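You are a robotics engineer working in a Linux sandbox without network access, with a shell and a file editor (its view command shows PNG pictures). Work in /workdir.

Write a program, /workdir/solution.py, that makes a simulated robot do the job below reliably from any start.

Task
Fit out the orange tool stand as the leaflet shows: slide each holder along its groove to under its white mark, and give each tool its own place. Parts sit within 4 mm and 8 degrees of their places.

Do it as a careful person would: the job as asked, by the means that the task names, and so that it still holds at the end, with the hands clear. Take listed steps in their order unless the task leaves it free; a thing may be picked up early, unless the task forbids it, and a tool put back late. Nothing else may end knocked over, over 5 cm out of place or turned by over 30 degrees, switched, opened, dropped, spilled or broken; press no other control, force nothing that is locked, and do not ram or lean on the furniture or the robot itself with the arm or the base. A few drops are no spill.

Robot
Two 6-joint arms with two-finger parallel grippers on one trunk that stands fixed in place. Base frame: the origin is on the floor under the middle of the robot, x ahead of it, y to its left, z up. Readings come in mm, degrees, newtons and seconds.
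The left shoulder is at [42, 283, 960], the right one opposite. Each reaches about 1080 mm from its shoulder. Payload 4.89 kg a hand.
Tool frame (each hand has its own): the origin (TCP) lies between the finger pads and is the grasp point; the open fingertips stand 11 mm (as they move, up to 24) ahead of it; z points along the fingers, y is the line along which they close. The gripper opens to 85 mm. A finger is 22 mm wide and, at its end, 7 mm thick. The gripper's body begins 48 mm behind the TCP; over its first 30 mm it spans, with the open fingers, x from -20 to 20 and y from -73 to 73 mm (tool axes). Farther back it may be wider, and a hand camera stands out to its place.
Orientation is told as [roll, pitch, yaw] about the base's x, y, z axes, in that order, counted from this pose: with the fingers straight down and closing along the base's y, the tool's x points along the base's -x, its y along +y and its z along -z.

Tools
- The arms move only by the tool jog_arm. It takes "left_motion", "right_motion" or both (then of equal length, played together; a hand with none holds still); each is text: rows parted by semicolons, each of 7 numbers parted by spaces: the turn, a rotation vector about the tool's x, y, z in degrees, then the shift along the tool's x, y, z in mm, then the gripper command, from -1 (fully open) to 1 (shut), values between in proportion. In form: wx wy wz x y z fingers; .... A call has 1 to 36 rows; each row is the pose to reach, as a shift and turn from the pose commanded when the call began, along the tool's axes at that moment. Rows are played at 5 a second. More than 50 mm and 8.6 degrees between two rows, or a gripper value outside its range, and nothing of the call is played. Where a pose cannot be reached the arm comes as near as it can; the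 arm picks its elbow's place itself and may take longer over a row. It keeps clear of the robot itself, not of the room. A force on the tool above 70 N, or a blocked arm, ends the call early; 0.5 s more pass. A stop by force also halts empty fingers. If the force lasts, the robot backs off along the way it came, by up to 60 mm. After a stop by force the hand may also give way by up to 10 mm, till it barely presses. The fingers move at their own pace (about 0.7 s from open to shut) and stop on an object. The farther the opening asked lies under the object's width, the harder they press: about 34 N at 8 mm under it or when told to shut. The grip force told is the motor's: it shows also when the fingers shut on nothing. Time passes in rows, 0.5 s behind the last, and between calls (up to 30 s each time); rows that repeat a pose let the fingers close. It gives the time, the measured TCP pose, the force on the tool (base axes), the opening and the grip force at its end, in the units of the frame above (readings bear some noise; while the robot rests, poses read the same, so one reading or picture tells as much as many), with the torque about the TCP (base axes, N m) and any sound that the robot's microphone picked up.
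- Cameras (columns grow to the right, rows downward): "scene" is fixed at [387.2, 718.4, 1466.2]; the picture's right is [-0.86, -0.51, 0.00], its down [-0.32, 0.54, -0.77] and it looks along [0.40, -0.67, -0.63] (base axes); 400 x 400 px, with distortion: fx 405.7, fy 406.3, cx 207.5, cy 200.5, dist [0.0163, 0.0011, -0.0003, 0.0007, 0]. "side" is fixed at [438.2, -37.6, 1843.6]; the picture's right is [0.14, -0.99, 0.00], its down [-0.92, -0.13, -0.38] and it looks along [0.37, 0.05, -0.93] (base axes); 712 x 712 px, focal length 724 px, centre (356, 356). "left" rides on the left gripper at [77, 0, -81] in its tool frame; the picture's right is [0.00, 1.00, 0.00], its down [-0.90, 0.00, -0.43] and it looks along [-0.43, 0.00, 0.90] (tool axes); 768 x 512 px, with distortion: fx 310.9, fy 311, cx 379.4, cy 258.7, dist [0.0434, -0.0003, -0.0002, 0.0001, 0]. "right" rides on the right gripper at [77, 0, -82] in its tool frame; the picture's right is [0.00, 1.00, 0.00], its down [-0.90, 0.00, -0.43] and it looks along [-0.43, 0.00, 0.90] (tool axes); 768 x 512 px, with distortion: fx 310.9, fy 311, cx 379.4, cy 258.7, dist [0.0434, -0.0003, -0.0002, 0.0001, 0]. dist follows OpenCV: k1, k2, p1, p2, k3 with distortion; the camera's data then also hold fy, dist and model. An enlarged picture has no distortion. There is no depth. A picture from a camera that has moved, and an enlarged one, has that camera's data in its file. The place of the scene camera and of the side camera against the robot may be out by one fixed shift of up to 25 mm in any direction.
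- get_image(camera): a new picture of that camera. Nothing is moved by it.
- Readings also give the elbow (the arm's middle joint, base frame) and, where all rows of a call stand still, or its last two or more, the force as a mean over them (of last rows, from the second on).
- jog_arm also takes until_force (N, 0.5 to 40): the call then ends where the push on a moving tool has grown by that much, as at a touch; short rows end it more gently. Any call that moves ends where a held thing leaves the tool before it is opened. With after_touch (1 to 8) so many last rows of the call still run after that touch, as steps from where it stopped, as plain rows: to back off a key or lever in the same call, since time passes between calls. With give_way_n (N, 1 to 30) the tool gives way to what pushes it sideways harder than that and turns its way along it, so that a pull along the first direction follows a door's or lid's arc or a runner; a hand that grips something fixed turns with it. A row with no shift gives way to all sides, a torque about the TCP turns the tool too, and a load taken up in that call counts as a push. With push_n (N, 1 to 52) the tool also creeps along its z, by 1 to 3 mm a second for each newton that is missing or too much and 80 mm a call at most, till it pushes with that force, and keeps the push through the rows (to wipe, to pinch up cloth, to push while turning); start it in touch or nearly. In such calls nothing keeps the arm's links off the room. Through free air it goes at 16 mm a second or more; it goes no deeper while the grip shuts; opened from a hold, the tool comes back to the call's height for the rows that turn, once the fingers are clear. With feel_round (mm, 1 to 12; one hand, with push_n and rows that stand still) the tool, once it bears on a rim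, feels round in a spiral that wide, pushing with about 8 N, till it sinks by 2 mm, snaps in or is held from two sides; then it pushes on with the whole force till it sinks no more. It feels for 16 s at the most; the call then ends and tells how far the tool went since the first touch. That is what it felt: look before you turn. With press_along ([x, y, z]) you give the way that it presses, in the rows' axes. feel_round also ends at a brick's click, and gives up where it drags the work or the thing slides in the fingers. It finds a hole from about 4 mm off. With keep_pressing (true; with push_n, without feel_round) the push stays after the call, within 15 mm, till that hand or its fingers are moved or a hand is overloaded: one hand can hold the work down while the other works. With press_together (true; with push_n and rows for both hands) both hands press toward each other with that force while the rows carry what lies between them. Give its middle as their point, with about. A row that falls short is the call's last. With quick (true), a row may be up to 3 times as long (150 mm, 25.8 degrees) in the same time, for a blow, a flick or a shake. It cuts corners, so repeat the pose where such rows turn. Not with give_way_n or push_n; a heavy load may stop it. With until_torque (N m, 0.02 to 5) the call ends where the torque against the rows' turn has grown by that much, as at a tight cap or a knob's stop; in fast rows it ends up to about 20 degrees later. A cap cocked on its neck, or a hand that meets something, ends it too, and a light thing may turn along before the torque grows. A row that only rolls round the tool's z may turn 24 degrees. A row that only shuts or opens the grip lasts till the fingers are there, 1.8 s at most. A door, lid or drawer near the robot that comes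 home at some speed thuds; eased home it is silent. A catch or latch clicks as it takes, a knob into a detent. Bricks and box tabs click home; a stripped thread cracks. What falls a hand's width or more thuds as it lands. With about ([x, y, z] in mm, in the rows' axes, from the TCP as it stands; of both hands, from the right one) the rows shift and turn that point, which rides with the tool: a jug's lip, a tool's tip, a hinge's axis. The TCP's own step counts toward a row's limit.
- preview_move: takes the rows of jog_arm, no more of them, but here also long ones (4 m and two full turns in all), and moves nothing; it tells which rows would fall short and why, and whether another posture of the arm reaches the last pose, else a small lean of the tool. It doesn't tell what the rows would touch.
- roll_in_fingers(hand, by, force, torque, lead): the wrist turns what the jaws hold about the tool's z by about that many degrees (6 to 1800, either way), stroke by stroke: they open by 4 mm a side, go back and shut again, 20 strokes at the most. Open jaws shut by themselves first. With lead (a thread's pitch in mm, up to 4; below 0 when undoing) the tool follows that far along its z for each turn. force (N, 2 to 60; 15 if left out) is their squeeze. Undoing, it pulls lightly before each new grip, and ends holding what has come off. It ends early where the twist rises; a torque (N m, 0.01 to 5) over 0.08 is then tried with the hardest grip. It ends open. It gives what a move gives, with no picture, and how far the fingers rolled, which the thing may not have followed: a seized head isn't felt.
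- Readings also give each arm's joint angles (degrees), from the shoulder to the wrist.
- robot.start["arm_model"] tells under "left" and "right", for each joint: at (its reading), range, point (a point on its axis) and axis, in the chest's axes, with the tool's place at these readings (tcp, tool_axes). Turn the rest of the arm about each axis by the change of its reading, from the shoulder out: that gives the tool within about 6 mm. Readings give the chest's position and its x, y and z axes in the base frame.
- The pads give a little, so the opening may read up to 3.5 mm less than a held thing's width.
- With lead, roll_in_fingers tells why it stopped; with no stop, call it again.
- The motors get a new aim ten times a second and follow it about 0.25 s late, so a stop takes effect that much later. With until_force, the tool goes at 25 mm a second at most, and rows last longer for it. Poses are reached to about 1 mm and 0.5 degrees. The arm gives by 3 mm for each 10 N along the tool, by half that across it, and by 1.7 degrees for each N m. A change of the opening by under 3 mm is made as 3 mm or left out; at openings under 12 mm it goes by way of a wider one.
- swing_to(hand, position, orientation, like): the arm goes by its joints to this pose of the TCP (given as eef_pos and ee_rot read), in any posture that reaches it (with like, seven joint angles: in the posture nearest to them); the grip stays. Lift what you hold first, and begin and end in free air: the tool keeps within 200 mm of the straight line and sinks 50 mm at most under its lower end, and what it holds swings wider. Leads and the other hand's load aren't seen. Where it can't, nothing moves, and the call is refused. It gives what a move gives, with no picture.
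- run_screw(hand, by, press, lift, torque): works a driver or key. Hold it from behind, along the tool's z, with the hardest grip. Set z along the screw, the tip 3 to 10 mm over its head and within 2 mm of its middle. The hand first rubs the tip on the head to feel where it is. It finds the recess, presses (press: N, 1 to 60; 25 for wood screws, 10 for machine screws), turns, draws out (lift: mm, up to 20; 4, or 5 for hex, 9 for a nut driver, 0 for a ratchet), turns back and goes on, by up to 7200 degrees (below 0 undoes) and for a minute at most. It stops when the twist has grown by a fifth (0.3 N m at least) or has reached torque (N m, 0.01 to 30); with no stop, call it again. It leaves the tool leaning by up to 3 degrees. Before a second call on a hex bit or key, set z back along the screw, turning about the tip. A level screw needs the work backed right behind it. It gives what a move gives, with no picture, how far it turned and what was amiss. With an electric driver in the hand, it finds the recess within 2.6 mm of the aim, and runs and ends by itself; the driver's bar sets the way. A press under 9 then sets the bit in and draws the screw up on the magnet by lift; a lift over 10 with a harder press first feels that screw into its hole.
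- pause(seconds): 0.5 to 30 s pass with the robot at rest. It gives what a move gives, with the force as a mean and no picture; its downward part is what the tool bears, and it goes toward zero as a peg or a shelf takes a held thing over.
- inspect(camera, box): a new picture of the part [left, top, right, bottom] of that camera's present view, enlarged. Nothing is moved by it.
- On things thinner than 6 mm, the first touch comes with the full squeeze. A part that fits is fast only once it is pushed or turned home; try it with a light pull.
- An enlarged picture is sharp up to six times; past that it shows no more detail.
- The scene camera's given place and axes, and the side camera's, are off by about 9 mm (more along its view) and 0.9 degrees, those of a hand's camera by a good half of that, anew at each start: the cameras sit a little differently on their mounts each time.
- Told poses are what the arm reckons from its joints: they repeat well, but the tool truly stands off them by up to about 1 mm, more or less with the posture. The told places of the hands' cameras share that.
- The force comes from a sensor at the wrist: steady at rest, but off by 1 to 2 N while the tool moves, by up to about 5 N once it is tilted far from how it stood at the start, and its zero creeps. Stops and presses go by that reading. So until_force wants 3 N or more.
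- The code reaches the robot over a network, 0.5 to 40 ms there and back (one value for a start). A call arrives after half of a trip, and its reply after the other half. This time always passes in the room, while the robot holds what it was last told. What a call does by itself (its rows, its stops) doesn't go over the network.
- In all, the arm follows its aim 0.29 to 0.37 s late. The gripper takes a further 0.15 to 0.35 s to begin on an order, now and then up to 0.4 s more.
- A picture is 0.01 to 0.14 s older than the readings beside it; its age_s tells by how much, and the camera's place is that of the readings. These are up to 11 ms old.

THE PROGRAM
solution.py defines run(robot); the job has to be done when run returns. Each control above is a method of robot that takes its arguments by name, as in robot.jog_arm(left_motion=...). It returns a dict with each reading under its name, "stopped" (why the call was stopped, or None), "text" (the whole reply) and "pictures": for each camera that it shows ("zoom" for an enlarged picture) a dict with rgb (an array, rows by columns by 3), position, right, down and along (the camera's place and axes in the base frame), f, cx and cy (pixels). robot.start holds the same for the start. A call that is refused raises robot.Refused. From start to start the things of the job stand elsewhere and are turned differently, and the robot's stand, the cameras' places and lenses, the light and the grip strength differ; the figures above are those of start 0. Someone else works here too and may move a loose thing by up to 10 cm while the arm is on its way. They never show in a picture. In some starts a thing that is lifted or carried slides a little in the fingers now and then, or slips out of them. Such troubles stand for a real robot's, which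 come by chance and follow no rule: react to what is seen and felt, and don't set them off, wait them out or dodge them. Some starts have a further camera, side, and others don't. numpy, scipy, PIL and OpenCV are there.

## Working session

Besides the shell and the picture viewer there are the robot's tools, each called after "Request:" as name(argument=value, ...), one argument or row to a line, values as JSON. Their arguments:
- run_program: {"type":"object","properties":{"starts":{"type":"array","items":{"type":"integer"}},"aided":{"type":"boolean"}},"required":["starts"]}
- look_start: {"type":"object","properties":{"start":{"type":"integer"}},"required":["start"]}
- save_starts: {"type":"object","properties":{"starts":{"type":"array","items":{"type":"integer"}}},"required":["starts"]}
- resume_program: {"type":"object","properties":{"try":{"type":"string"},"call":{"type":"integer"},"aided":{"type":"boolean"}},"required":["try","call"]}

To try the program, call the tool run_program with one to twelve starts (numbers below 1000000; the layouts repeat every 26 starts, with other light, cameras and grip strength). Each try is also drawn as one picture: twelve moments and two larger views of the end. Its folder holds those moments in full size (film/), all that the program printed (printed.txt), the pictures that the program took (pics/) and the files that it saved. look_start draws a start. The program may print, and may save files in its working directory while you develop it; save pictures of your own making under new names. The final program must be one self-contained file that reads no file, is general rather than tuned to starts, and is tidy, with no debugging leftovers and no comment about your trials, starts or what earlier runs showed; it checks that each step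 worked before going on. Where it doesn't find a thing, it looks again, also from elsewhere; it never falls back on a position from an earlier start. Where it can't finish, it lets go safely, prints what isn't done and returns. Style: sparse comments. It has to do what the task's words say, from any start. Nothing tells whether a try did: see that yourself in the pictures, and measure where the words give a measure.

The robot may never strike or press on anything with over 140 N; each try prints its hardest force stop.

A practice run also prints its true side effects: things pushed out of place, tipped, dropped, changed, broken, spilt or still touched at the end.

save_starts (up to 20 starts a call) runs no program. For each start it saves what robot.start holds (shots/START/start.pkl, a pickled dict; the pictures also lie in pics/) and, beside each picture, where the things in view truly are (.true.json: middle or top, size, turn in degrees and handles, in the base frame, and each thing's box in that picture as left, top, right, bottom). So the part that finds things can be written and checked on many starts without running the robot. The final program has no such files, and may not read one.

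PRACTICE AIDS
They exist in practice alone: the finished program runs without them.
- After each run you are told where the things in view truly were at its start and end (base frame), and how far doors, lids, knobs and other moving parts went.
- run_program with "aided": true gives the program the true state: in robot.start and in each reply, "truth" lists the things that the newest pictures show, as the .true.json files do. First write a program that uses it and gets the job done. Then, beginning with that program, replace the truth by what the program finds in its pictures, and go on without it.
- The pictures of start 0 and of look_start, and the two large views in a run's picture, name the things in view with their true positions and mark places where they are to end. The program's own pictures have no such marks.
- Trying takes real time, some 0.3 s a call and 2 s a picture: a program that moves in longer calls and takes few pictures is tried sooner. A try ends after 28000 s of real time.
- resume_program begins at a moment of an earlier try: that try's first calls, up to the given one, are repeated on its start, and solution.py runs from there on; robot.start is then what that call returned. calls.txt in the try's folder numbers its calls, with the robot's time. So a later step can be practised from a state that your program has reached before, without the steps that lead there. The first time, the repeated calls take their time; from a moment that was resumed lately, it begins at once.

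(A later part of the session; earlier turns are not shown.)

```bash
cd /workdir && cat src/a_geom.py src/b_stand.py src/c_arm.py src/d_parts.py
```

```text
"""Fits out the slatwall tool stand in the order of its leaflet. Lengths in mm, angles in degrees."""
import contextlib
import copy
import functools
import itertools

import cv2
import numpy as np
from scipy.optimize import least_squares
from scipy.sparse.csgraph import dijkstra
from scipy.spatial import ConvexHull
from scipy.spatial.distance import cdist
from scipy.spatial.transform import Rotation

HANDS = ("left", "right")
EX, EY, EZ = np.eye(3)


# ---------------------------------------------------------------- frames

def pose(R=None, p=(0, 0, 0)):
    T = np.eye(4)
    if R is not None:
        T[:3, :3] = R
    T[:3, 3] = p
    return T


def shift(x, y=None, z=None):
    return pose(None, x if y is None else (x, y, z))


def turn(axis, degrees):
    return pose(cv2.Rodrigues(np.radians(degrees) * np.asarray(axis, float))[0])


def twist(v):
    """Pose from a rotation vector in radians and a shift."""
    return pose(cv2.Rodrigues(np.array(v[:3], float))[0], v[3:])


def twists(v):
    """Poses from rows of a rotation vector in degrees and a shift."""
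    T = np.tile(np.eye(4), (len(v), 1, 1))
    T[:, :3, :3], T[:, :3, 3] = Rotation.from_rotvec(v[:, :3], degrees=True).as_matrix(), v[:, 3:]
    return T


def rotvec(R):
    return Rotation.from_matrix(R[:3, :3]).as_rotvec()


def inv(T):
    return np.linalg.inv(T)


def apply(T, points):
    """Moves points by a pose, or by each of a stack of poses."""
    origin = T[:3, 3] if T.ndim == 2 else T[..., None, :3, 3]
    return np.asarray(points) @ np.swapaxes(T[..., :3, :3], -1, -2) + origin


def norm(v):
    return np.sqrt(np.einsum("...i,...i", v, v))


def unit(v):
    return np.asarray(v, float) / np.maximum(norm(v), 1e-9)[..., None]


def angle(a, b):
    return np.degrees(np.arccos(np.clip(unit(a) @ unit(b), -1, 1)))


def apart(A, B):
    """Distance and angle between two poses."""
    cos = (np.sum(A[:3, :3] * B[:3, :3]) - 1) / 2
    return norm(A[:3, 3] - B[:3, 3]), np.degrees(np.arccos(np.clip(cos, -1, 1)))


def blend(A, B, n):
    """n poses on the straight way from A (left out) to B."""
    w = rotvec(A[:3, :3].T @ B[:3, :3])
    return [pose(A[:3, :3] @ cv2.Rodrigues(w * s)[0], A[:3, 3] + s * (B[:3, 3] - A[:3, 3]))
            for s in np.arange(1, n + 1) / n]


def swing(a, b):
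    """The least turn that takes direction a to direction b."""
    axis = np.cross(a, b)
    if norm(axis) < 1e-9:
        axis = np.cross(a, EX if abs(a[0]) < 0.9 else EY)
    return turn(unit(axis), angle(a, b))


# ---------------------------------------------------------------- shapes

class Solid:
    """A convex body with its faces, its edges and a bounding box or cylinder."""

    def __init__(self, points, frame=np.eye(4), round_=False):
        local = np.asarray(points, float)
        self.corners = apply(frame, local)
        hull = ConvexHull(self.corners)
        faces = hull.equations
        self.planes = np.unique(faces.round(3), axis=0)
        self.edges = []
        for i, (triangle, others) in enumerate(zip(hull.simplices, hull.neighbors)):
            for k, j in enumerate(others):
                if j > i and faces[i, :3] @ faces[j, :3] < 0.9999:
                    self.edges.append((*np.delete(triangle, k), faces[i, :3], faces[j, :3]))
        low, high = local.min(0), local.max(0)
        self.frame, self.half, self.round = frame @ shift((low + high) / 2), (high - low) / 2, round_
        if round_:
            self.half[:2] = self.half[:2].max()


def box(x, y, z, frame=np.eye(4)):
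    return Solid(list(itertools.product(x, y, z)), frame)


def ring(radius, z, sides=24):
    a = np.arange(sides) * 2 * np.pi / sides
    return np.c_[radius * np.cos(a), radius * np.sin(a), np.full(sides, float(z))]


def lathe(*profile, sides=24, frame=np.eye(4)):
    return Solid(np.vstack([ring(r, z, sides) for r, z in profile]), frame, True)


def outline(x, y, z, radius):
    """A level rectangle with rounded corners."""
    points = []
    for k, (i, j) in enumerate([(1, 1), (0, 1), (0, 0), (1, 0)]):
        a = np.radians(90 * k + np.linspace(0, 90, 5))
        middle = np.array([x[i] - radius * (2 * i - 1), y[j] - radius * (2 * j - 1), z])
        points.append(middle + radius * np.c_[np.cos(a), np.sin(a), 0 * a])
    return np.vstack(points)


class Shape:
    """Convex solids and closed lines on their faces, sampled along the edges. Plain solids show no edges;
    the lines of an orange shape run clockwise round its orange."""

    def __init__(self, solids, lines=(), spacing=3.0, plain=(), orange=False):
        self.solids, self.orange = list(solids) + list(plain), orange
        corners, edges = [], []
        for solid in solids:
            edges += [(a + len(corners), b + len(corners), m, n) for a, b, m, n in solid.edges]
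            corners += list(solid.corners)
        for points, normal in lines:
            k = len(corners)
            edges += [(k + i, k + (i + 1) % len(points), normal, normal) for i in range(len(points) - (len(points) == 2))]
            corners += list(points)
        self.corners = np.array(corners, float)
        self.extent = np.vstack([s.corners for s in self.solids])
        self.low, self.high = self.extent.min(0), self.extent.max(0)
        self.middle = (self.low + self.high) / 2
        self.radius = norm(self.extent - self.middle).max()
        if not edges:
            return
        a, b, m, n = (np.array(column) for column in zip(*edges))
        length = norm(self.corners[b] - self.corners[a])
        count = np.ceil(length / spacing).astype(int)
        edge = np.repeat(np.arange(len(a)), count)
        self.share = np.concatenate([(np.arange(c) + 0.5) / c for c in count])[:, None]
        self.ends = a[edge], b[edge]
        self.points = self.corners[a[edge]] * (1 - self.share) + self.corners[b[edge]] * self.share
        self.along = unit(self.corners[b] - self.corners[a])[edge]
        self.normals = m[edge].astype(float), n[edge].astype(float)
        bend = np.sum(m * n, axis=1)[edge]
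        self.sharp = (bend < 0.8) | (bend > 0.99999)
        self.weight = (length / count)[edge] / spacing
        m, n = self.normals
        self.weight[self.contains(self.points + 0.2 * m - 0.1 * n) | self.contains(self.points + 0.2 * n - 0.1 * m)] = 0

    def contains(self, points):
        return np.any([np.all(points @ s.planes[:, :3].T + s.planes[:, 3] < 0, axis=-1) for s in self.solids], axis=0)

    def distance(self, points):
        """Signed distance from the solids' bounds."""
        least = np.inf
        for solid in self.solids:
            local = np.abs((points - solid.frame[:3, 3]) @ solid.frame[:3, :3])
            if solid.round:
                local[..., 0] = local[..., 1] = np.hypot(local[..., 0], local[..., 1])
            out = (local - solid.half)[..., int(solid.round):]
            least = np.minimum(least, norm(np.maximum(out, 0)) + np.minimum(out.max(axis=-1), 0))
        return least

    def balls(self):
        """Rows of x, y, z and radius that fill the solids."""
        rows = []
        for solid in self.solids:
            r = np.clip(solid.half.min(), 3.5, 13)
            span = np.maximum(solid.half - 0.8 * r, 0) * (solid.half > 1.05 * r)
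            grid = np.array(list(itertools.product(*(np.linspace(-s, s, int(np.ceil(1.3 * s / r)) + 1) for s in span))))
            if solid.round:
                grid[:, :2] *= np.minimum(span[0] / np.maximum(norm(grid[:, :2]), 1e-6), 1)[:, None]
            rows.append(np.c_[apply(solid.frame, grid), np.full(len(grid), r)])
        return np.vstack(rows)

    def hides(self, eye, points, slack=0.4):
        """Which points lie behind or inside this shape, seen from eye (all in its own frame)."""
        hidden = np.zeros(len(points), bool)
        rays = points - eye
        reach = np.clip(rays @ (self.middle - eye) / np.sum(rays * rays, axis=1), 0, 1)
        near = np.flatnonzero(norm(eye + reach[:, None] * rays - self.middle) < self.radius)
        for solid in self.solids if len(near) else ():
            start = solid.planes[:, :3] @ eye + solid.planes[:, 3] + slack
            rate = rays[near] @ solid.planes[:, :3].T
            rate[np.abs(rate) < 1e-9] = 1e-9
            t = -start / rate
            enter = np.where(rate < 0, t, 0).max(axis=1)
            leave = np.where(rate > 0, t, 1).min(axis=1)
            hidden[near] |= np.maximum(enter, 0) < np.minimum(leave, 1)
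        return hidden

    def visible(self, eye):
        """Indices of the edge samples that show from eye."""
        a, b = (np.sum((eye - self.points) * n, axis=1) > 0 for n in self.normals)
        index = np.flatnonzero(np.where(self.sharp, a | b, a ^ b) & (self.weight > 0))
        return index[~self.hides(eye, self.points[index])]


# ---------------------------------------------------------------- the stand and the bench
# The stand's frame lies on the bench under the middle of the board's face: x into the board, y left, z up.

BOARD_END, BOARD_TOP = 230.0, 240.0
BOTTOM_GROOVE, MIDDLE_GROOVE, TOP_GROOVE = GROOVES = 48.7, 126.7, 204.7
MARKS = {"pocket": (-125.0, BOTTOM_GROOVE), "walnut rack": (35.0, MIDDLE_GROOVE), "beech rack": (160.0, TOP_GROOVE),
         "inner peg": (-75.0, TOP_GROOVE), "outer peg": (-178.0, TOP_GROOVE)}
MARK_CENTRES = np.array([(0, y, z + 20) for y, z in MARKS.values()])
BENCH_LOW, BENCH_HIGH = np.array([-282.0, -451.0]), np.array([205.0, 720.0])


def face_line(y, z):
    return np.array([(0, y[0], z[0]), (0, y[1], z[0]), (0, y[1], z[1]), (0, y[0], z[1])], float), -EX


def board_shape():
    levels = [4.0] + [z + d for z in GROOVES for d in (-1.3, 8.6)] + [BOARD_TOP]
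    slats = [face_line((-BOARD_END, BOARD_END), levels[i:i + 2]) for i in range(0, 8, 2)]
    marks = [face_line((y + 11, y - 11), (z - 7, z + 7)) for _, y, z in MARK_CENTRES]
    return Shape([], slats + marks, plain=[box((0, 18), (-BOARD_END, BOARD_END), (4, BOARD_TOP))], orange=True)


def plain(*solids):
    return Shape([], plain=solids)


def furniture():
    """What stands fixed around the board."""
    feet = [box((-121, 41), (y - 12, y + 12), (0, 5)) for y in (-195, 195)]
    posts = [box((18, 38), (y - 12, y + 12), (0, 232)) for y in (-195, 195)]
    leaflet = box((0, 60), (-252, 252), (-10, 305), shift(211, 0, 123) @ turn(EY, 27.8))
    holes = [(ring(7.7, 45) + (-46, 346 + y, 0), EZ) for y in (-58, 0, 58)]
    return {"bench": plain(box((-282, 411), (-451, 1400), (-60, 0))),
            "board": board_shape(),
            "feet": Shape(feet),
            "posts": Shape(posts),
            "shelf": plain(box((208, 460), (-245, 245), (0, 110)), leaflet),
            "block": Shape([box((-66, -26), (261, 431), (0, 45))], holes),
            "disc stand": Shape([box((-115, -75), (-419, -315), (0, 26))]),
            "clamp post": plain(box((-5, 45), (480, 530), (0, 142))),
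            "bowl kit": plain(box((-240, -125), (483, 960), (0, 24)), box((-125, -85), (572, 960), (0, 24)),
                              lathe((66, 0), (66, 42), frame=shift(10, 635, 0)), box((-125, 65), (738, 960), (0, 50))),
            "bowl leaflet": plain(box((150, 420), (610, 1100), (0, 300)))}


# ---------------------------------------------------------------- the arms
# Joint angles are reckoned for the left arm; the right one is its mirror image.

SHOULDER = np.array([60.0, 420.0, 960.0])
JOINT_LOW = np.array([-100.0, -60, 9, -60, 16, -172])
JOINT_HIGH = np.array([110.0, 108, 158, 268, 158, 172])
FLIP = {"left": np.eye(4), "right": np.diag([1.0, -1, 1, 1])}
FINGERS_DOWN = pose(np.diag([-1.0, 1, -1]))
CAMERA = shift(77, 0, -81) @ turn(EY, -25.45) @ turn(EZ, 90)
WIDE_OPEN = 85.0


def chain(q):
    """For rows of joint angles: elbow, forearm's end, wrist, the elbow's axis and the tool's pose."""
    q1, q2, q3, q4, q5, q6 = np.radians(q).T[..., None]
    u, v = np.cos(q1) * EX - np.sin(q1) * EY, np.sin(q1) * EX + np.cos(q1) * EY
    elbow = SHOULDER + 425 * (np.sin(q2) * u + np.cos(q2) * EZ)
    end = elbow + 392 * (np.sin(q2 + q3) * u + np.cos(q2 + q3) * EZ)
    a = q2 + q3 - q4
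    w = np.cos(a) * u - np.sin(a) * EZ
    wrist = end - 134 * v + 100 * w
    z = -np.sin(q5) * (np.sin(a) * u + np.cos(a) * EZ) - np.cos(q5) * v
    x = np.sin(q6) * np.cross(z, w) - np.cos(q6) * w
    T = np.tile(np.eye(4), (len(q), 1, 1))
    T[:, :3] = np.stack([x, np.cross(z, x), z, wrist + 242 * z], axis=-1)
    return elbow, end, wrist, v, T


def tool_poses(hand, q):
    return FLIP[hand] @ chain(np.atleast_2d(q))[-1] @ FLIP[hand]


def joints(hand, T):
    """Joint angles for a stack of tool poses; NaN where there are none."""
    T = FLIP[hand] @ np.reshape(T, (-1, 4, 4)) @ FLIP[hand]
    x, z = T[:, :3, 0], T[:, :3, 2]
    wrist = T[:, :3, 3] - 242 * z - SHOULDER
    with np.errstate(invalid="ignore"):
        q1 = -np.arctan2(wrist[:, 1], wrist[:, 0]) - np.arcsin(134 / norm(wrist[:, :2]))
        u = np.c_[np.cos(q1), -np.sin(q1), 0 * q1]
        q5 = np.arccos(np.sum(z * np.cross(u, EZ), axis=1))
        a = np.arctan2(-np.sum(z * u, axis=1), -z[:, 2])
        w = np.cos(a)[:, None] * u - np.sin(a)[:, None] * EZ
        q6 = np.arctan2(np.sum(x * np.cross(z, w), axis=1), -np.sum(x * w, axis=1))
        end = wrist - 100 * w
        out, up = np.sum(end * u, axis=1), end[:, 2]
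        q3 = np.arccos((out ** 2 + up ** 2 - 425 ** 2 - 392 ** 2) / (2 * 425 * 392))
        q2 = np.arctan2(out, up) - np.arctan2(392 * np.sin(q3), 425 + 392 * np.cos(q3))
        q = np.degrees(np.c_[q1, q2, q3, (q2 + q3 - a + 1.2) % (2 * np.pi) - 1.2, q5, q6])
        q[~np.all((q >= JOINT_LOW) & (q <= JOINT_HIGH), axis=1)] = np.nan
    return q


def strain(q):
    """Grows from 0 toward 1 as a joint nears its limit or the arm stretches out."""
    room = np.minimum(q - JOINT_LOW, JOINT_HIGH - q) / (10, 8, 25, 10, 15, 6)
    return np.clip(1 - room.min(axis=-1), 0, 1)


def fingertip(opening):
    return np.sqrt(57.5 ** 2 - (opening / 2 - 5.7) ** 2) - 33


def gripper_balls(opening):
    """The gripper with its camera as rows of x, y, z and radius."""
    y, tip = opening / 2, fingertip(opening)
    outer, knuckle = (y + 19, tip - 51), (56 + 0.07 * opening, -64 - 0.27 * opening)
    links = [((y + 3.75, tip - 3.75), (y + 3.75, tip - 34), 7, (-7.3, -2.4, 2.4, 7.3), 3.75),
             ((y + 0.6, tip - 0.6), (y + 6.9, tip - 0.6), 2, (-10.4, 0, 10.4), 0.6),
             ((y + 9, tip - 12.5), outer, 6, (-6, 0, 6), 6.5),
             ((13.2, -77.5), (y + 7.5, tip - 44.5), 5, (-13, 0, 13), 6.5),
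             (outer, knuckle, 4, (-4, 4), 9), (knuckle, (34, -86), 3, (0,), 12)]
    rows = [(x, side * b, c, r) for start, end, count, across, r in links
            for b, c in np.linspace(start, end, count) for x in across for side in (-1, 1)]
    rows += [(0, b, -69, 20) for b in (-20, 0, 20)] + [(0, 0, c, 39) for c in (-108, -128, -150)]
    return np.array(rows + [(84, 0, -98, 24), (57, 0, -113, 22), (-44, 0, -105, 25)])


GRIPPER, PAD_BALLS = np.array([gripper_balls(w) for w in np.arange(86.0)]), 68


def gripper(opening):
    return GRIPPER[np.clip(np.round(opening), 0, 85).astype(int)]


def moved(T, balls):
    """Balls moved by a pose or by each of a stack of poses."""
    centres = apply(T, balls[..., :3])
    return np.concatenate([centres, np.broadcast_to(balls[..., 3:], centres.shape[:-1] + (1,))], axis=-1)


def arm_balls(hand, q):
    """The links of the arm for rows of joint angles, from the shoulder out."""
    elbow, end, wrist, v, T = chain(q)
    z, knee = T[:, :3, 2], end - 134 * v
    links = [(SHOULDER - 138 * v, elbow - 138 * v, 7, 64), (elbow - 70 * v, elbow, 2, 62),
             (elbow - 7 * v, end - 7 * v, 11, 45), (end + 14 * v, knee, 5, 44),
             (1.22 * knee - 0.22 * wrist, wrist, 4, 44), (wrist - 22 * z, wrist + 68 * z, 4, 43)]
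    centres = np.concatenate([np.linspace(a, b, n, axis=1) for a, b, n, _ in links], axis=1)
    radii = np.concatenate([np.full(n, r) for _, _, n, r in links])
    return np.dstack([centres * np.diag(FLIP[hand])[:3], np.tile(radii, (len(q), 1))])


def ball_gaps(a, b):
    """The least gap between two sets of balls, for each of a stack of them."""
    return (norm(a[..., None, :3] - b[..., None, :, :3]) - a[..., None, 3] - b[..., None, :, 3]).min(axis=(-1, -2))


FAR = 30.0


class Body:
    """A shape and, once it has been seen, its pose in the base frame."""

    def __init__(self, name, shape, T=None):
        self.name, self.shape, self.T = name, shape, T


def gaps(balls, bodies):
    """For each of a stack of ball sets, its gap to each body, up to FAR."""
    result = np.full((len(balls), len(bodies)), FAR)
    if not balls.size:
        return result
    reach = balls[..., 3:] + FAR
    low, high = balls[..., :3] - reach, balls[..., :3] + reach
    lowest, highest = low.min(axis=1), high.max(axis=1)
    for k, body in enumerate(bodies):
        extent = apply(body.T, body.shape.extent)
        a, b = extent.min(0), extent.max(0)
        rows = np.flatnonzero(np.all((lowest < b) & (highest > a), axis=1))
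        if len(rows):
            i, j = np.nonzero(low[rows, :, 2] < b[2])
            i = rows[i]
            near = np.all((low[i, j] < b) & (high[i, j] > a), axis=1)
            i, j = i[near], j[near]
            np.minimum.at(result[:, k], i, body.shape.distance(apply(inv(body.T), balls[i, j, :3])) - balls[i, j, 3])
    return result


# ---------------------------------------------------------------- the parts
# A holder's frame has the stand's axes when it hangs, and starts at the lower edge of its back plate.

NECK, PEG_HEIGHT, HOLE_DEPTH, HOLE_PITCH = 35.8, 14.0, -27.5, 38.0
SPARE = 14.0


def hung(name, y):
    """A holder's pose in the stand's frame when it hangs in its groove."""
    return shift(0, y, MARKS[name][1] - NECK - 0.65) @ turn(EY, -1.45)


def tongue(width):
    y = (-width / 2, width / 2)
    return [box((-1.6, 0), y, (0, NECK + 1.6)), box((-1.6, 7.9), y, (NECK, NECK + 1.6)), box((6.3, 7.9), y, (NECK, 51.5))]


def rack_shape(height, bore):
    holes = [(ring(bore, z) + (HOLE_DEPTH, y, 0), normal)
             for y in (-HOLE_PITCH, 0, HOLE_PITCH) for z, normal in ((height, EZ), (0, -EZ))]
    return Shape([box((-45.6, -1.6), (-56, 56), (0, height)), *tongue(70)], holes)


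def pocket_shape():
    body = Solid(np.vstack([outline((-43.6, -1.6), (-31, 31), z, 4) for z in (0, 31.7)]))
    return Shape([body, *tongue(50)], [(outline((-41.2, -4), (-28.6, 28.6), 31.7, 1.6), EZ)])


def peg_shape():
    axis = shift(0, 0, PEG_HEIGHT) @ turn(EY, -90)
    return Shape([lathe((6.5, 1.6), (6.5, 54), frame=axis), lathe((6.5, 52), (8.5, 54), (8.5, 59), (5, 61.8), frame=axis),
                  *tongue(34)], spacing=2)


def centre_shape(*head):
    return Shape([lathe((5, 0), (6, 1.5), (7, 40))] + [lathe(*profile) for profile in head], spacing=2)


def tool_shape(*shaft):
    handle = lathe((8, 11.2), (12.3, 20), (12.3, 66), (8.5, 74), sides=6)
    return Shape([handle, lathe((7.75, 0), (7.75, 11.2)), lathe(*shaft, sides=12)])


def cork_shape(radius=3.0):
    inner = np.array([14, 25, 33]) - radius
    signs = np.array(list(itertools.product((-1, 1), repeat=3)))
    bulge = unit(np.array([p for p in itertools.product((0, 0.45, 1), repeat=3) if max(p) == 1]))
    body = Solid(np.vstack([sign * (inner + radius * bulge) for sign in signs]))
    ridges = [(np.array([a, b]) * inner + radius * unit(a + b), unit(a + b))
              for a, b in itertools.combinations(signs, 2) if a @ b == 1]
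    return Shape([body], ridges)


def ring_shape(outer, inner, thickness):
    z = thickness / 2
    return Shape([lathe((outer, -z), (outer, z), sides=36)], [(ring(inner, z), EZ), (ring(inner, -z), -EZ)])


def spins(count, *flips):
    """The turns about z, and the half turns about other axes, that leave a part as it was."""
    turns = [turn(EZ, 360 * k / count) for k in range(count)]
    return np.array(turns + [T @ turn(axis, 180) for axis in flips for T in turns])


class Model:
    """A kind of part. paint is its colour against the bench's and the spread of that, seen at the core points.
    It is laid out with the direction down downward, if propped in a stand then so far over the bench.
    A grip is a middle, a closing axis, a width and a cost."""

    def __init__(self, shape, paint, core, down, grips, symmetries=spins(1), propped=0):
        self.shape, self.paint, self.core, self.grips = shape, np.array(paint), np.array(core, float), grips
        self.symmetries, self.balls = symmetries, shape.balls()
        self.round, self.propped = len(symmetries) >= 24, propped
        self.rests = self.resting_poses(down)
        self.rests[0][2, 3] += propped

    def resting_poses(self, down):
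        """The poses in which it can stay on the bench with its core over the origin, the usual one first."""
        planes = ConvexHull(self.shape.extent).equations
        middle = np.average(self.balls[:, :3], axis=0, weights=self.balls[:, 3] ** 2)
        feet = middle - (planes @ np.r_[middle, 1])[:, None] * planes[:, :3]
        steady = planes[(feet @ planes[:, :3].T + planes[:, 3]).max(axis=1) < 0.3, :3]
        downs = [min(steady, key=lambda normal: angle(normal, down)) if np.max(steady @ down) > 0.99 else down]
        for normal in steady:
            if np.max(self.symmetries[:, :3, :3] @ normal @ np.transpose(downs)) < 0.96:
                downs.append(normal)
        turns = [swing(normal, -EZ) for normal in downs]
        return [shift(*-apply(T, self.core).mean(axis=0)[:2], -apply(T, self.shape.extent)[:, 2].min()) @ T for T in turns]

    def outlines(self):
        """For each of DIRECTIONS, evenly picked edge points that show from there, and the edges' directions."""
        rows = []
        for direction in DIRECTIONS:
            index = self.shape.visible(self.shape.middle + 300 * direction)
            length = np.cumsum(self.shape.weight[index] * norm(np.cross(self.shape.along[index], direction)))
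            rows.append(index[np.searchsorted(length, (np.arange(40) + 0.5) / 40 * length[-1])])
        return self.shape.points[rows].astype(np.float32), self.shape.along[rows].astype(np.float32)

    def grasps(self):
        """Tool poses in the part's frame, one of each symmetric set, with their widths and costs."""
        rows, known = [], set()
        x, z = np.meshgrid(np.arange(-10, 11, 2.0), np.arange(-35, 0, 2.0))
        for middle, axis, width, cost in self.grips:
            pads = np.array([np.c_[x.ravel(), np.full(x.size, y), z.ravel() + fingertip(width)] for y in (-width / 2, width / 2)])
            hand = np.vstack([gripper(width + 4), gripper(width + SPARE), moved(shift(0, 0, -20), gripper(width + SPARE))])
            for tilt, spin, depth in itertools.product(range(0, 360, 15), (0, 180), (1, 4, 7.5, 12, 17)):
                T = shift(middle) @ swing(EY, axis) @ turn(EY, tilt) @ turn(EZ, spin) @ shift(0, 0, depth - fingertip(width))
                key = min(map(tuple, (self.symmetries @ T)[:, :3].reshape(-1, 12).round(2)))
                area = 4 * np.sum(self.shape.distance(apply(T, pads)) < 1.5, axis=1).min()
                if key not in known and area > 70 and np.min(self.shape.distance(apply(T, hand[:, :3])) - hand[:, 3]) > 0.5:
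                    rows.append((T, width, cost + 250 / area + 4 * (1 - self.in_sight(inv(T), width)) ** 2))
                known.add(key)
        return tuple(map(np.array, zip(*rows)))

    def in_sight(self, hold, width):
        """The share of the part's outline that the camera of the hand that holds it sees."""
        eye = CAMERA[:3, 3]
        side = np.argmax(DIRECTIONS @ (apply(inv(hold), eye) - self.shape.middle))
        points = apply(hold, self.outlines[0][side])
        local = apply(inv(CAMERA), points)
        seen = np.all(np.abs(local[:, :2]) < local[:, 2:] * (1.15, 0.75), axis=1) & ~behind(gripper(width)[:-3], eye, points)
        return np.mean(seen & ~self.shape.hides(apply(inv(hold), eye), self.outlines[0][side]))


def directions(count):
    z, a = np.linspace(-1, 1, 2 * count + 1)[1::2], 2.39996 * np.arange(count)
    return np.c_[np.sqrt(1 - z * z) * np.cos(a), np.sqrt(1 - z * z) * np.sin(a), z]


DIRECTIONS = directions(120)


def rack_model(height, bore, paint):
    grips = [((-23.6, side * y, height / 2), EX, 44, 0) for y in (47, 51) for side in (-1, 1)]
    grips += [((-30, y, height / 2), EZ, height, 1) for y in (-19, 19)]
    grips += [((-0.8, 0, 40), EY, 70, 3), ((-18.85, 0, height - 2), EX, 53.5, 2)]
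    return Model(rack_shape(height, bore), paint, [(-30, y, 12) for y in (-47, -19, 19, 47)], -EZ, grips)


def centre_model(paint, width, levels, *head):
    grips = [((0, 0, z), EY, width, 0) for z in levels] + [((0, 0, 24), EY, 13.2, 1)]
    return Model(centre_shape(*head), paint, [(0, 0, 50), (0, 0, 60)], -EZ, grips, spins(24))


def tool_model(paint, *shaft):
    grips = [((0, 0, z), EX, 24.6, 0) for z in (36, 50)]
    return Model(tool_shape(*shaft), paint, [(0, 0, z) for z in (25, 40, 55)], -EY, grips, spins(6))


def models():
    wood = (0, 0.085, 0.075), (0.3, 0.035, 0.04)
    return {
        "red tool": tool_model([(-0.8, 0.92, -0.15), (0.4, 0.25, 0.12)], (2, 0), (2, -50), (0.3, -60)),
        "green tool": tool_model([(0, -0.7, 0.2), (0.35, 0.2, 0.15)], (2.25, 0), (2.25, -65), (0.3, -75)),
        "blue tool": tool_model([(-0.35, -0.52, -0.78), (0.35, 0.15, 0.15)], (3, 0), (1.6, -85)),
        "tape": Model(ring_shape(38, 25, 24), [(0.1, 0, 0.5), (0.5, 0.08, 0.25)], ring(31.5, 0, 8), -EZ,
                      [((0, 0, 0), EY, 76, 0)], spins(24, EX)),
        "disc": Model(ring_shape(50, 13, 12), [(-0.8, 0.25, 0.04), (0.5, 0.15, 0.08)], ring(35, 0, 8), -EX,
                      [((0, y, 0), EZ, 12, 0) for y in (33, 40)], spins(24), 5.5),
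        "gold centre": centre_model([(-0.35, 0.16, 0.7), (0.45, 0.14, 0.25)], 24.8, (63,), [(10.4, 40), (10.4, 60)],
                                    [(10.4, 58), (12.4, 60), (12.4, 70)], [(2, 70), (0.3, 75)]),
        "walnut rack": rack_model(27.7, 7.6, [(-0.8, 0.07, -0.11), (0.4, 0.06, 0.08)]),
        "pocket": Model(pocket_shape(), [(-0.7, -0.13, -0.22), (0.4, 0.08, 0.12)], [(-24, y, 16) for y in (-15, 0, 15)], -EZ,
                        [((-25, 0, 18), EY, 62, 0), ((-21.8, 0, 15), EX, 43.6, 1), ((-17.85, 0, 30), EX, 51.5, 2)]),
        "beech rack": rack_model(21.7, 4.5, wood),
        "cork block": Model(cork_shape(), wood,
                            [(0, y, z) for y in (-10, 10) for z in (-15, 15)], -EX,
                            [((0, 0, z), axis, width, 0) for z in (5, 19) for axis, width in ((EY, 50), (EX, 28))]
                            + [((0, 0, 0), EZ, 66, 0)], spins(2, EX)),
        "black centre": centre_model([(-1.2, -0.04, -0.11), (0.45, 0.08, 0.1)], 21.8, (54,),
                                     [(10.9, 40), (10.9, 63.7), (8, 67)], [(8, 66), (8, 74)], [(2, 74), (0.3, 79)]),
        "silver centre": centre_model([(-0.43, -0.03, -0.09), (0.25, 0.07, 0.09)], 24, (52,), [(12, 40), (12, 60), (0.3, 80)]),
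        "peg": Model(peg_shape(), wood, [(x, 0, PEG_HEIGHT) for x in (-22, -36, -50)], -EZ,
                     [((-30, 0, PEG_HEIGHT), axis, 13, 0) for axis in (EY, EZ)] + [((-0.8, 0, 28), EY, 34, 2)])}


class Part(Body):
    def __init__(self, name, model):
        super().__init__(name, model.shape)
        self.model, self.placed, self.last_seen, self.tenants = model, False, None, []

    @property
    def contents(self):
        return [part for part in self.tenants if part.placed]

    @property
    def upright(self):
        """Whether it rests firmly in its usual way."""
        return not self.model.propped and np.max(self.T[2, :3] @ self.model.symmetries[:, :3, :3] @ self.model.rests[0][2, :3]) > 0.99

    def move(self, T):
        for part in self.contents:
            part.T = T @ inv(self.T) @ part.T
        self.T = T

    @property
    def middle(self):
        return apply(self.T, self.shape.middle)

    def off(self, T):
        """How far it is from a pose, in mm and degrees, whichever way round it may be."""
        degrees = min(apart(self.T @ S, T)[1] for S in self.model.symmetries)
        if self.model.round:
            degrees = min(angle(self.T[:3, :3] @ S[:3, 2], T[:3, 2]) for S in self.model.symmetries)
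        return norm(self.middle - apply(T, self.shape.middle)), degrees
```

```bash
cd /workdir && cat src/e_vision.py src/f_search.py src/g_hand.py
```

```text
# ---------------------------------------------------------------- pictures

class View:
    """An undistorted picture, the tool's pose, the error of the camera's seat and the robot's balls before it."""

    def __init__(self, picture, tool, mount, balls):
        self.rgb = np.ascontiguousarray(picture["rgb"], np.uint8)
        self.f, self.centre = float(picture["f"]), np.array([picture["cx"], picture["cy"]], float)
        self.tool, self.mount, self.balls, self.size = tool, mount, balls, np.array(self.rgb.shape[1::-1])
        r, g, b = cv2.split(16 * np.sqrt(cv2.GaussianBlur(self.rgb.astype(np.float32), (0, 0), 0.7) + 4))
        self.tone = cv2.merge([(r + 2 * g + b) / 4, 1.2 * (r - g), 0.8 * ((r + g) / 2 - b)])
        self.noise = np.median(norm(self.tone[2::4, ::4] - self.tone[:-2:4, ::4])) / 2

    @property
    def T(self):
        return self.tool @ CAMERA @ self.mount

    def project(self, points):
        local = apply(inv(self.T), points)
        return local[..., :2] / np.maximum(local[..., 2:], 1.0) * self.f + self.centre

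    def shows(self, points, others=()):
        """Which points are in the picture and behind neither the robot nor the other bodies."""
        pixels, eye = self.project(points), self.T[:3, 3]
        seen = np.all((pixels > 4) & (pixels < self.size - 5), axis=1) & ((points - eye) @ self.T[:3, 2] > 20)
        seen[seen] = ~behind(self.balls, eye, points[seen])
        for body in others:
            back = inv(body.T)
            seen[seen] = ~body.shape.hides(apply(back, eye), apply(back, points[seen]), 0.6)
        return seen


def behind(balls, eye, points):
    """Which points lie behind the balls."""
    centres = balls[:, :3] - eye
    length = norm(points - eye)[:, None]
    along = (points - eye) / length @ centres.T
    inside = (balls[:, 3] + 0.8) ** 2 - norm(centres) ** 2 + along ** 2
    return np.any((inside > 0) & (along > 40) & (along < length), axis=1)


def sample(image, pixels):
    flat = pixels.reshape(-1, 2).astype(np.float32)
    padded = np.resize(flat, (len(flat) // 1024 + 1, 1024, 2))
    values = cv2.remap(image, padded, None, cv2.INTER_LINEAR, borderMode=cv2.BORDER_REPLICATE)
    return values.reshape(-1, *image.shape[2:])[:len(flat)].reshape(pixels.shape[:-1] + image.shape[2:])


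class Match:
    """The picture edges that lie near the edges of a posed shape."""

    def __init__(self, view, shape, T, others, reach):
        self.view = view
        index = shape.visible(apply(inv(T), view.T[:3, 3]))
        index = index[view.shows(apply(T, shape.points[index]), others)]
        world = apply(T, shape.points[index])
        pixels = view.project(world)
        tangent = view.project(world + shape.along[index] @ T[:3, :3].T) - pixels
        scale = view.f / np.maximum(norm(world - view.T[:3, 3]), 1)
        keep = norm(tangent) > 0.15 * scale
        self.index, self.points, self.pixels = index[keep], shape.points[index[keep]], pixels[keep]
        self.weight = (shape.weight[index] * np.minimum(norm(tangent) / scale, 1))[keep]
        if not keep.any():
            return
        self.scale = np.median(scale)
        tangent = unit(tangent[keep])
        self.normal = tangent[:, ::-1] * (1, -1)
        half = int(np.clip(reach * self.scale, 3, 45)) + 2
        steps = np.arange(-half, half + 1)
        line = self.pixels[:, None] + steps[None, :, None] * self.normal[:, None]
        profile = sum(sample(view.tone, line + k * tangent[:, None]) for k in (-3, -1.5, 0, 1.5, 3)) / 5
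        change = (profile[:, 2:] - profile[:, :-2]) / 2
        slope = np.maximum(-change[..., 1], 0) if shape.orange else norm(change)
        before, here, after = slope[:, :-2], slope[:, 1:-1], slope[:, 2:]
        peak = np.where((here >= before) & (here > after), here, 0)
        fine = 0.5 * (before - after) / np.minimum(before - 2 * here + after, -1e-6)
        best = np.argsort(-peak, axis=1)[:, :5]
        self.offset = np.take_along_axis(steps[2:-2] + np.clip(fine, -0.5, 0.5), best, 1)
        floor = 6.0 if shape.orange else max(1.5 * view.noise, 1.2)
        contrast = np.maximum(np.take_along_axis(peak, best, 1) / floor - 0.6, 0) ** 2
        self.strength = contrast / (1 + contrast)

    def pull(self, points, spread):
        """Per sample: the way to the likeliest edge in pixels, the trust in it and how well it fits."""
        gone = np.sum((self.view.project(points) - self.pixels) * self.normal, axis=1)
        miss = self.offset - gone[:, None]
        chance = self.strength * np.exp(-0.5 * (miss / max(spread * self.scale, 0.8)) ** 2)
        total = chance.sum(axis=1) + 1e-9
        return (chance * miss).sum(axis=1) / total, self.weight * total / (total + 0.15), chance.max(axis=1)

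    def equations(self, T, centre, spread):
        """Normal equations for a twist of the shape about centre."""
        points, camera = apply(T, self.points), self.view.T
        miss, trust, _ = self.pull(points, spread)
        local = apply(inv(camera), points)
        slope = np.c_[self.normal, -np.sum(self.normal * local[:, :2], axis=1) / local[:, 2]]
        slope = slope * (self.view.f / local[:, 2:]) @ camera[:3, :3].T
        J = np.c_[np.cross(points - centre, slope), slope]
        trust = trust / (1 + (0.3 * self.scale) ** 2)
        return J.T @ (J * trust[:, None]), J.T @ (trust * miss)


def matches(views, shape, T, others, reach):
    found = [Match(view, shape, T, others, reach) for view in views]
    return [m for m in found if len(m.index) >= 6]


class Fit:
    """Moves a shape onto its edges. freedom has a column for each twist about the pivot that may happen.
    agreement is the share of the visible edges that the pictures confirm, seen their length in samples."""

    def __init__(self, views, shape, T, freedom, others=(), spreads=(3.0, 1.2, 0.5), pivot=None):
        state, self.information = np.zeros(freedom.shape[1]), np.zeros((6, 6))
        self.pivot = shape.middle if pivot is None else pivot
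        for spread in spreads:
            found = matches(views, shape, T, others, 2.5 * spread)
            for _ in range(10 if found else 0):
                centre = apply(T, self.pivot)
                self.information, g = map(sum, zip(*(m.equations(T, centre, spread) for m in found)))
                H = freedom.T @ self.information @ freedom + np.eye(len(state))
                step = 1.3 * np.linalg.solve(H, freedom.T @ g - state)
                state, move = state + step, freedom @ step
                T = shift(centre) @ twist(move) @ shift(-centre) @ T
                if norm(move[3:]) + shape.radius * norm(move[:3]) < 0.02 * spread:
                    break
        self.T, self.seen = T, sum(m.weight.sum() for m in found)
        self.agreement = sum(m.weight @ m.pull(apply(T, m.points), 0.5)[2] for m in found) / (self.seen + 3.0)


def freedoms(turns=(0, 0, 0), shifts=(0, 0, 0), frame=np.eye(4)):
    """Columns for Fit from the degrees and mm that are likely about and along a frame's axes."""
    return np.kron(np.eye(2), frame[:3, :3]) * np.r_[np.radians(turns), shifts]


# ---------------------------------------------------------------- finding the stand

def find_stand(views, rng):
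    """The stand's rough pose: where its face covers the most orange and its surroundings the least."""
    y, z = np.meshgrid(np.arange(-240, 241, 20.0), [-12, 15, 35, 70, 110, 150, 190, 230, 255])
    points = np.c_[0 * y.ravel(), y.ravel(), z.ravel()]
    sign = np.where((np.abs(points[:, 1]) < BOARD_END) & (points[:, 2] > 0) & (points[:, 2] < BOARD_TOP), 1.0, -2.0)
    masks = []
    for view in views:
        r, g, b = cv2.split(cv2.GaussianBlur(view.rgb.astype(np.float32), (0, 0), 1) + 4)
        mask = ((r > 1.5 * g) & (r > 3.6 * b) & (g > 1.4 * b) & (r > 60)).astype(np.float32)
        masks.append(cv2.GaussianBlur(np.pad(mask[1:-1, 1:-1], 1), (0, 0), 3))
    trials = rng.normal(size=(6000, 4)) * (130, 130, 25, 10) + (900, 0, 750, 0)
    for _ in range(12):
        T = np.tile(np.eye(4), (len(trials), 1, 1))
        T[:, :3, :3], T[:, :3, 3] = Rotation.from_euler("z", trials[:, 3:], degrees=True).as_matrix(), trials[:, :3]
        score = sum(sample(mask, view.project(apply(T, points))) @ sign for view, mask in zip(views, masks))
        best = trials[np.argsort(-score)[:40]]
        trials = rng.multivariate_normal(best.mean(0), 1.5 * np.cov(best.T) + 0.05 * np.eye(4), 600)
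    return T[np.argmax(score)]


def finger_pads():
    face = outline((-10.3, 10.3), (-26.6, 9.5), 0, 1.9)[:, [0, 2, 1]]
    pads = Shape([Solid(np.vstack([face + 42.4 * side * EY, face + 49.9 * side * EY])) for side in (-1, 1)], spacing=1.5)
    pads.sharp[:] = False
    return pads


def calibrate(views, board, feet, mounts):
    """Fits the stand's pose and the cameras' true seats to the views of the stand and of the open fingers."""
    pads = finger_pads()
    for spreads in (8, 4, 2, 1), (2, 1, 0.5), (1, 0.5):
        sightings = []
        for view in views:
            fit = Fit([view], board.shape, board.T, freedoms((1, 1, 1), (10, 10, 10)), spreads=spreads)
            if fit.seen > 120 and fit.agreement > 0.5:
                sightings.append((view, fit, None, (0.1, 0.5)))
        if {id(view.mount) for view, *_ in sightings} != set(map(id, mounts)):
            return False
        for view in views if spreads[0] <= 2 else ():
            fit = Fit([view], feet, board.T, freedoms((1, 1, 1), (5, 5, 5)), [board], spreads)
            if fit.seen > 40 and fit.agreement > 0.45:
                sightings.append((view, fit, None, (0.1, 0.5)))
            bare, tool = copy.copy(view), view.tool
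            bare.balls = view.balls[:0]
            fit = Fit([bare], pads, tool, freedoms((0.3, 0.3, 0.3), (2, 2, 2)), spreads=spreads + (0.3,))
            if fit.agreement > 0.5:
                sightings.append((view, fit, tool, (0.3, 0.3)))
        terms = []
        for view, fit, tool, (degrees, mm) in sightings:
            doubt = np.linalg.inv(fit.information + 1e-6 * np.eye(6)) + np.diag([np.radians(degrees)] * 3 + [mm] * 3) ** 2
            terms.append((view, inv(view.T) @ fit.T, fit.pivot, tool, np.linalg.inv(np.linalg.cholesky(doubt))))

        def misses(x):
            mounts[0][:], mounts[1][:], board.T = map(twist, x.reshape(3, 6))
            rows = [x[:12] / np.tile([0.009] * 3 + [5] * 3, 2), x[12:14] / 2e-4]
            for view, relative, pivot, tool, weight in terms:
                seen, T = view.T @ relative, board.T if tool is None else tool
                rows.append(weight @ np.r_[rotvec(seen @ inv(T)), apply(seen, pivot) - apply(T, pivot)])
            return np.concatenate(rows)

        start = np.concatenate([np.r_[rotvec(T), T[:3, 3]] for T in (*mounts, board.T)])
        misses(least_squares(misses, start, loss="cauchy", f_scale=3, x_scale=np.tile([0.003] * 3 + [1] * 3, 3)).x)
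    return True


# ---------------------------------------------------------------- finding the parts

def worth(rays, distance):
    """How much a camera at the end of each ray tells: the most from near and from above."""
    length = norm(rays)
    return np.minimum(distance / length, 1) ** 1.5 * np.clip(rays[..., 2] / length / 0.8, 0, 1) ** 2


def bell(values, mean, spread):
    return np.exp(-0.5 * np.sum(((values - mean) / spread) ** 2, axis=-1)) / np.prod(spread)


class Search:
    """Looks for parts that rest at the cells, which are points on the bench."""

    def __init__(self, views, cells, bench, screens):
        self.cells, self.screens, self.views, self.tints, self.grains, weights = cells, screens, [], [], [], []
        for view in views:
            weight = view.shows(cells + 25 * EZ, screens) * worth(view.T[:3, 3] - cells, 200)
            bare = bench[view.shows(bench, screens)]
            if len(bare) < 8 or not weight.any():
                continue
            r, g, b = cv2.split(np.log(cv2.GaussianBlur(view.rgb.astype(np.float32), (0, 0), 1) + 8))
            tint = cv2.merge([g, r - g, g - b])
            dx, dy = (cv2.Sobel(view.tone, -1, *order) for order in ((1, 0), (0, 1)))
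            xx, yy, xy = (np.sum(a * b, axis=2) for a, b in ((dx, dx), (dy, dy), (dx, dy)))
            grain = cv2.merge([xx - yy, 2 * xy]) / (xx + yy + 9 * np.median(xx + yy) + 30)[..., None]
            self.views.append(view)
            self.tints.append(tint - np.median(sample(tint, view.project(bare)), axis=0))
            self.grains.append(cv2.GaussianBlur(grain, (0, 0), 1.6))
            weights.append(weight)
        weights = np.reshape(weights, (-1, len(cells)))
        self.cover = weights.sum(axis=0)
        weights *= weights > 0.3 * weights.max(axis=0, initial=0)
        self.weights = weights / (weights.sum(axis=0) + 0.02)

    def colour(self, model, cells, points):
        """How well the pictures show the model's paint at points, which have a row for each of the cells."""
        score = np.zeros(points.shape[:-2])
        for view, tint, weight in zip(self.views, self.tints, self.weights[:, cells]):
            seen = sample(tint, view.project(points[weight > 0]))
            mine = bell(seen, *model.paint)
            share = (mine / (mine + bell(seen, (-0.1, 0.005, 0), (0.3, 0.035, 0.045)) + 10)).mean(axis=-1)
            score[weight > 0] += weight[weight > 0, None] * share
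        return score

    def edges(self, model, cells, poses):
        """How well the pictures show the model's outline, for each of the cells and each of the poses there."""
        score = np.zeros((len(cells), len(poses)))
        points, along = model.outlines
        for view, grain, weight in zip(self.views, self.grains, self.weights[:, cells]):
            back, mine = inv(view.T), np.flatnonzero(weight)
            rays = unit(view.T[:3, 3] - self.cells[cells[mine]])
            places = apply(back, self.cells[cells[mine]]).astype(np.float32)
            for k, T in enumerate(poses if len(mine) else ()):
                side = np.argmax(rays @ T[:3, :3] @ DIRECTIONS.T, axis=1)
                R = (back[:3, :3] @ T[:3, :3]).T.astype(np.float32)
                local = (points @ R + (back[:3, :3] @ T[:3, 3]).astype(np.float32))[side] + places[:, None]
                flat, tangent = local[..., :2] / local[..., 2:], (along @ R)[side]
                u, v = np.moveaxis(tangent[..., :2] - flat * tangent[..., 2:], -1, 0)
                seen = sample(grain, flat * view.f + view.centre)
                fit = (seen[..., 0] * (v * v - u * u) - seen[..., 1] * 2 * u * v) / (u * u + v * v + 1e-6)
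                score[mine, k] += weight[mine] * fit.mean(axis=1)
        return score

    def guesses(self, model, rest, count):
        """The likeliest poses for one way of resting, apart from each other."""
        def turned(n):
            same = model.round and abs(rest[2, 2]) > 0.99
            return np.array([turn(EZ, 360 * k / n) @ rest for k in range(1 if same else n)])

        def colour(cells, poses):
            return self.colour(model, cells, self.cells[cells, None, None] + apply(poses, model.core))

        cells = np.arange(len(self.cells))
        cells = np.argsort(-colour(cells, turned(6)).max(axis=1))[:max(len(cells) // 12, 400)]
        poses = turned(int(np.clip(model.shape.radius, 36, 60)))
        score = self.edges(model, cells, poses) * (0.15 + colour(cells, poses))
        found = []
        for _ in range(count):
            i, k = np.unravel_index(np.argmax(score), score.shape)
            if score[i, k] > 0:
                found.append((score[i, k], shift(self.cells[cells[i]]) @ poses[k]))
            near = norm(self.cells[cells] - self.cells[cells[i]]) < 15
            score[np.ix_(near, model.round | (poses[:, 0, :3] @ poses[k, 0, :3] > 0.85))] = 0
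        return found

    def judge(self, model, T, others, loose=False):
        """Fits the model near a pose. Returns a score from 0 to 1 and the fitted pose."""
        cell = np.argmin(norm(self.cells - apply(T, model.core).mean(axis=0)))
        views = [self.views[i] for i in np.argsort(-self.weights[:, cell])[:5] if self.weights[i, cell] > 0]
        tilt = 4 if loose or model.propped else 0
        fit = Fit(views, model.shape, T, freedoms((tilt, tilt, 6), (5, 5, 2)), others)
        colour = self.colour(model, [cell], apply(fit.T, model.core)[None, None])[0, 0]
        return fit.agreement * (0.2 + 0.8 * colour), fit.T

    def find(self, model, others, fallen=False):
        """Score and pose of the best match that is clear of the other bodies."""
        found = []
        for rest in model.rests if fallen else model.rests[:1]:
            found += [(score, T, rest is not model.rests[0]) for score, T in self.guesses(model, rest, 12)]
        found = [guess for guess in sorted(found, key=lambda guess: -guess[0]) if not overlaps(model, guess[1], others, 6)]
        found = [(*self.judge(model, T, others, loose), loose) for _, T, loose in found[:10 if fallen else 5]]
        found = [match for match in found if not overlaps(model, match[1], others, 6)]
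        if not found:
            return 0, None
        score, T, loose = max(found, key=lambda match: match[0])
        nearby = [self.judge(model, shift(step) @ T, others, loose) for step in ring(4.5, 0, 4)]
        return max([(score, T)] + nearby, key=lambda match: match[0])


def overlaps(model, T, bodies, depth):
    return gaps(moved(T, model.balls)[None], [body for body in bodies if body.name not in ("disc stand", "feet")]).min() < -depth


# ---------------------------------------------------------------- moving

class Trouble(Exception):
    """A step did not go as planned. weight is what that takes from the patience with the step."""
    weight = 1


class Dropped(Trouble):
    pass


class Moved(Trouble):
    weight = 0.4


class Stuck(Trouble):
    weight = 3


STRIDE = np.array([14, 14, 9, 5, 5, 3.0])


class Arm:
    """One arm: its readings, the pose it was last told, its camera and what it holds."""

    def __init__(self, robot, hand, rng):
        self.robot, self.hand, self.rng = robot, hand, rng
        self.mount, self.asked = np.eye(4), WIDE_OPEN
        self.other = self.load = self.hold = None
        self.read(robot.start)
        self.aim = self.T
        self.side = FLIP[hand][1, 1]
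        self.rest = joints(hand, shift(400, 560 * self.side, 1170) @ FINGERS_DOWN)[0]

    def read(self, reply):
        rot, place, self.opening, force, angles = (reply[f"{self.hand}_{key}"] for key in
                                                   ("ee_rot", "eef_pos", "opening", "contact_force", "joint angles"))
        self.T = pose(Rotation.from_euler("xyz", rot, degrees=True).as_matrix(), place) @ FINGERS_DOWN
        self.force, self.q = np.array(force, float), np.delete(np.array(angles, float), 2)

    @property
    def parked(self):
        return np.abs(self.q - self.rest).max() < 3

    def look(self):
        """An undistorted picture of the camera's whole view."""
        rows, columns = self.robot.start["pictures"][self.hand]["rgb"].shape[:2]
        reply = self.robot.inspect(camera=self.hand, box=[0, 0, columns, rows])
        balls = [arm.balls(arm.q[None], arm.opening)[0] for arm in (self, self.other)]
        return View(reply["pictures"]["zoom"], self.T, self.mount, np.vstack([balls[0][:-3], balls[1]]))

    def play(self, poses, **options):
        """Takes the tool through the poses. Returns False if it was stopped on the way."""
        while poses:
            back, rows = inv(self.aim), []
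            for T in poses[:36]:
                if apart(self.aim, T)[1] > 150:
                    break
                step = back @ T
                rows.append(" ".join(f"{v:.4f}" for v in (*np.degrees(rotvec(step)), *step[:3, 3], 1 - self.asked / 42.5)))
            reply = self.robot.jog_arm(**{self.hand + "_motion": ";".join(rows)}, **options)
            self.read(reply)
            self.aim, poses = self.T if reply["stopped"] else poses[len(rows) - 1], poses[len(rows):]
            if self.load and self.opening < self.asked + 2.5:
                raise Dropped(f"the {self.load.name} left the fingers")
            if reply["stopped"]:
                return False
            distance, degrees = apart(self.aim, self.T)
            if distance > 8 or degrees > 4:
                self.aim = self.T
                return False
        return True

    def grip(self, opening):
        self.asked = float(np.clip(opening, 0, WIDE_OPEN))
        self.play([self.aim])

    def line(self, T, step=40.0, **options):
        distance, degrees = apart(self.aim, T)
        return self.play(blend(self.aim, T, int(max(distance / step, degrees / min(step, 7))) + 1) + [T], **options)

    def reach(self, T):
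        """Goes straight to a pose and makes up for what the arm falls short by."""
        if self.line(T) and sum(apart(T, self.T)) > 0.3:
            self.aim = self.T
            self.play([T, T])

    def feel(self, direction):
        """Presses lightly along a direction, feels round for an opening and goes into it."""
        self.play([self.aim], push_n=3, feel_round=4, press_along=(direction @ self.aim[:3, :3]).tolist())
        self.aim = self.T

    def balls(self, q, opening, load=None):
        """The arm, the balls of a load in the tool's frame, and the gripper, for rows of joint angles."""
        T = tool_poses(self.hand, q)
        carried = [] if load is None else [moved(T, load)]
        return np.concatenate([arm_balls(self.hand, q), *carried, moved(T, gripper(opening))], axis=1)

    def own_gap(self, balls, other_q):
        """How far these balls keep from the trunk, the arm's own links and the other arm."""
        body = np.concatenate([balls[:, :33], balls[:, -9:]], axis=1)
        other = self.other.balls(other_q[None], WIDE_OPEN)
        return np.min([(balls[:, 20:, 0] - balls[:, 20:, 3]).min(axis=1) - 200,
                       ball_gaps(balls[:, -3:], balls[:, :24]) + 5, ball_gaps(balls[:, -12:-3], balls[:, :19]) - 20,
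                       ball_gaps(body, np.concatenate([other[:, :33], other[:, -9:]], axis=1)) - 45], axis=0)

    def clearance(self, q, bodies):
        load = moved(self.hold, self.load.model.balls) if self.load else None
        balls = self.balls(q, max(self.opening, self.asked), load)
        return np.minimum(gaps(balls, bodies).min(axis=1, initial=FAR), self.own_gap(balls, self.other.q))

    def way(self, goal, bodies, allowed=None):
        """Joint angles to pass on a free way to goal, or None. allowed tells where the tool may go."""
        ends = np.array([self.q, goal])
        tips, room = tool_poses(self.hand, ends)[:, :3, 3], self.clearance(ends, bodies)

        def free(q):
            places = tool_poses(self.hand, q)[:, :3, 3]
            away = norm(places[:, None] - tips)
            good = self.clearance(q, bodies) > np.minimum((room - 1 + 0.12 * away).min(axis=1), 16)
            return good if allowed is None else good & (allowed(places) | (away.min(axis=1) < 60))

        def free_between(a, b):
            q = np.linspace(a, b, int(norm((b - a) * STRIDE) / 14) + 3)
            return free(q[::4]).all() and free(q).all()

        def shortened(nodes):
            way, i = [], 0
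            while i < len(nodes) - 1:
                i = next(j for j in range(len(nodes) - 1, i, -1) if j == i + 1 or free_between(nodes[i], nodes[j]))
                way.append(nodes[i])
            return way

        if free_between(*ends):
            return [goal]
        nodes, known = ends, {}
        for count in 400, 800, 1600:
            share = np.clip(self.rng.uniform(-0.3, 1.3, (count, 1)), 0, 1)
            T = tool_poses(self.hand, ends[0] + share * (ends[1] - ends[0]))
            size = self.rng.uniform(0.05, 1, (count, 1))
            T[:, :3, 3] += size * self.rng.uniform((-350, -200, -40), (60, 200, 300), (count, 3))
            T[:, :3, :3] = Rotation.from_rotvec(0.2 * size * self.rng.normal(size=(count, 3))).as_matrix() @ T[:, :3, :3]
            q = joints(self.hand, T)
            q = q[~np.isnan(q[:, 0])]
            nodes = np.vstack([nodes, q[free(q)]])
            length = cdist(nodes * STRIDE, nodes * STRIDE)
            cost = (length + 20) ** 2 * (length <= np.sort(length, axis=1)[:, min(40, len(nodes) - 1), None])
            for _ in range(150):
                for (i, j), good in known.items():
                    if not good:
                        cost[i, j] = cost[j, i] = 0
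                before, path = dijkstra(cost, False, 0, return_predecessors=True)[1], [1]
                while path[-1] > 0:
                    path.append(before[path[-1]])
                if path[-1] < 0:
                    break
                edges = list(zip(path, path[1:]))
                known.update({(i, j): free_between(nodes[i], nodes[j]) for i, j in edges if (i, j) not in known})
                if all(known[edge] for edge in edges):
                    return shortened(nodes[path[::-1]])
        return None

    def travel(self, goal, bodies, allowed=None):
        """Goes through free air to the joint angles goal."""
        way = self.way(goal, bodies, allowed)
        if way is None:
            raise Trouble("there is no free way for the arm")
        poses, self.aim = [], self.T
        for a, b in zip([self.q] + way, way):
            share = np.linspace(0, 1, 41)
            fine = tool_poses(self.hand, a + share[:, None] * (b - a))
            time = np.cumsum([0] + [max(d / 45, r / 7.7, 1e-6) for d, r in map(apart, fine, fine[1:])])
            steps = np.r_[0.4, np.ones(int(time[-1])), 0.5, 0.15]
            share = np.interp(np.cumsum(steps) / steps.sum() * time[-1], time, share)
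            poses += list(tool_poses(self.hand, a + share[:, None] * (b - a)))
        if not self.play(poses + poses[-1:]):
            raise Trouble("the arm was stopped on its way")
        self.aim = self.T
```

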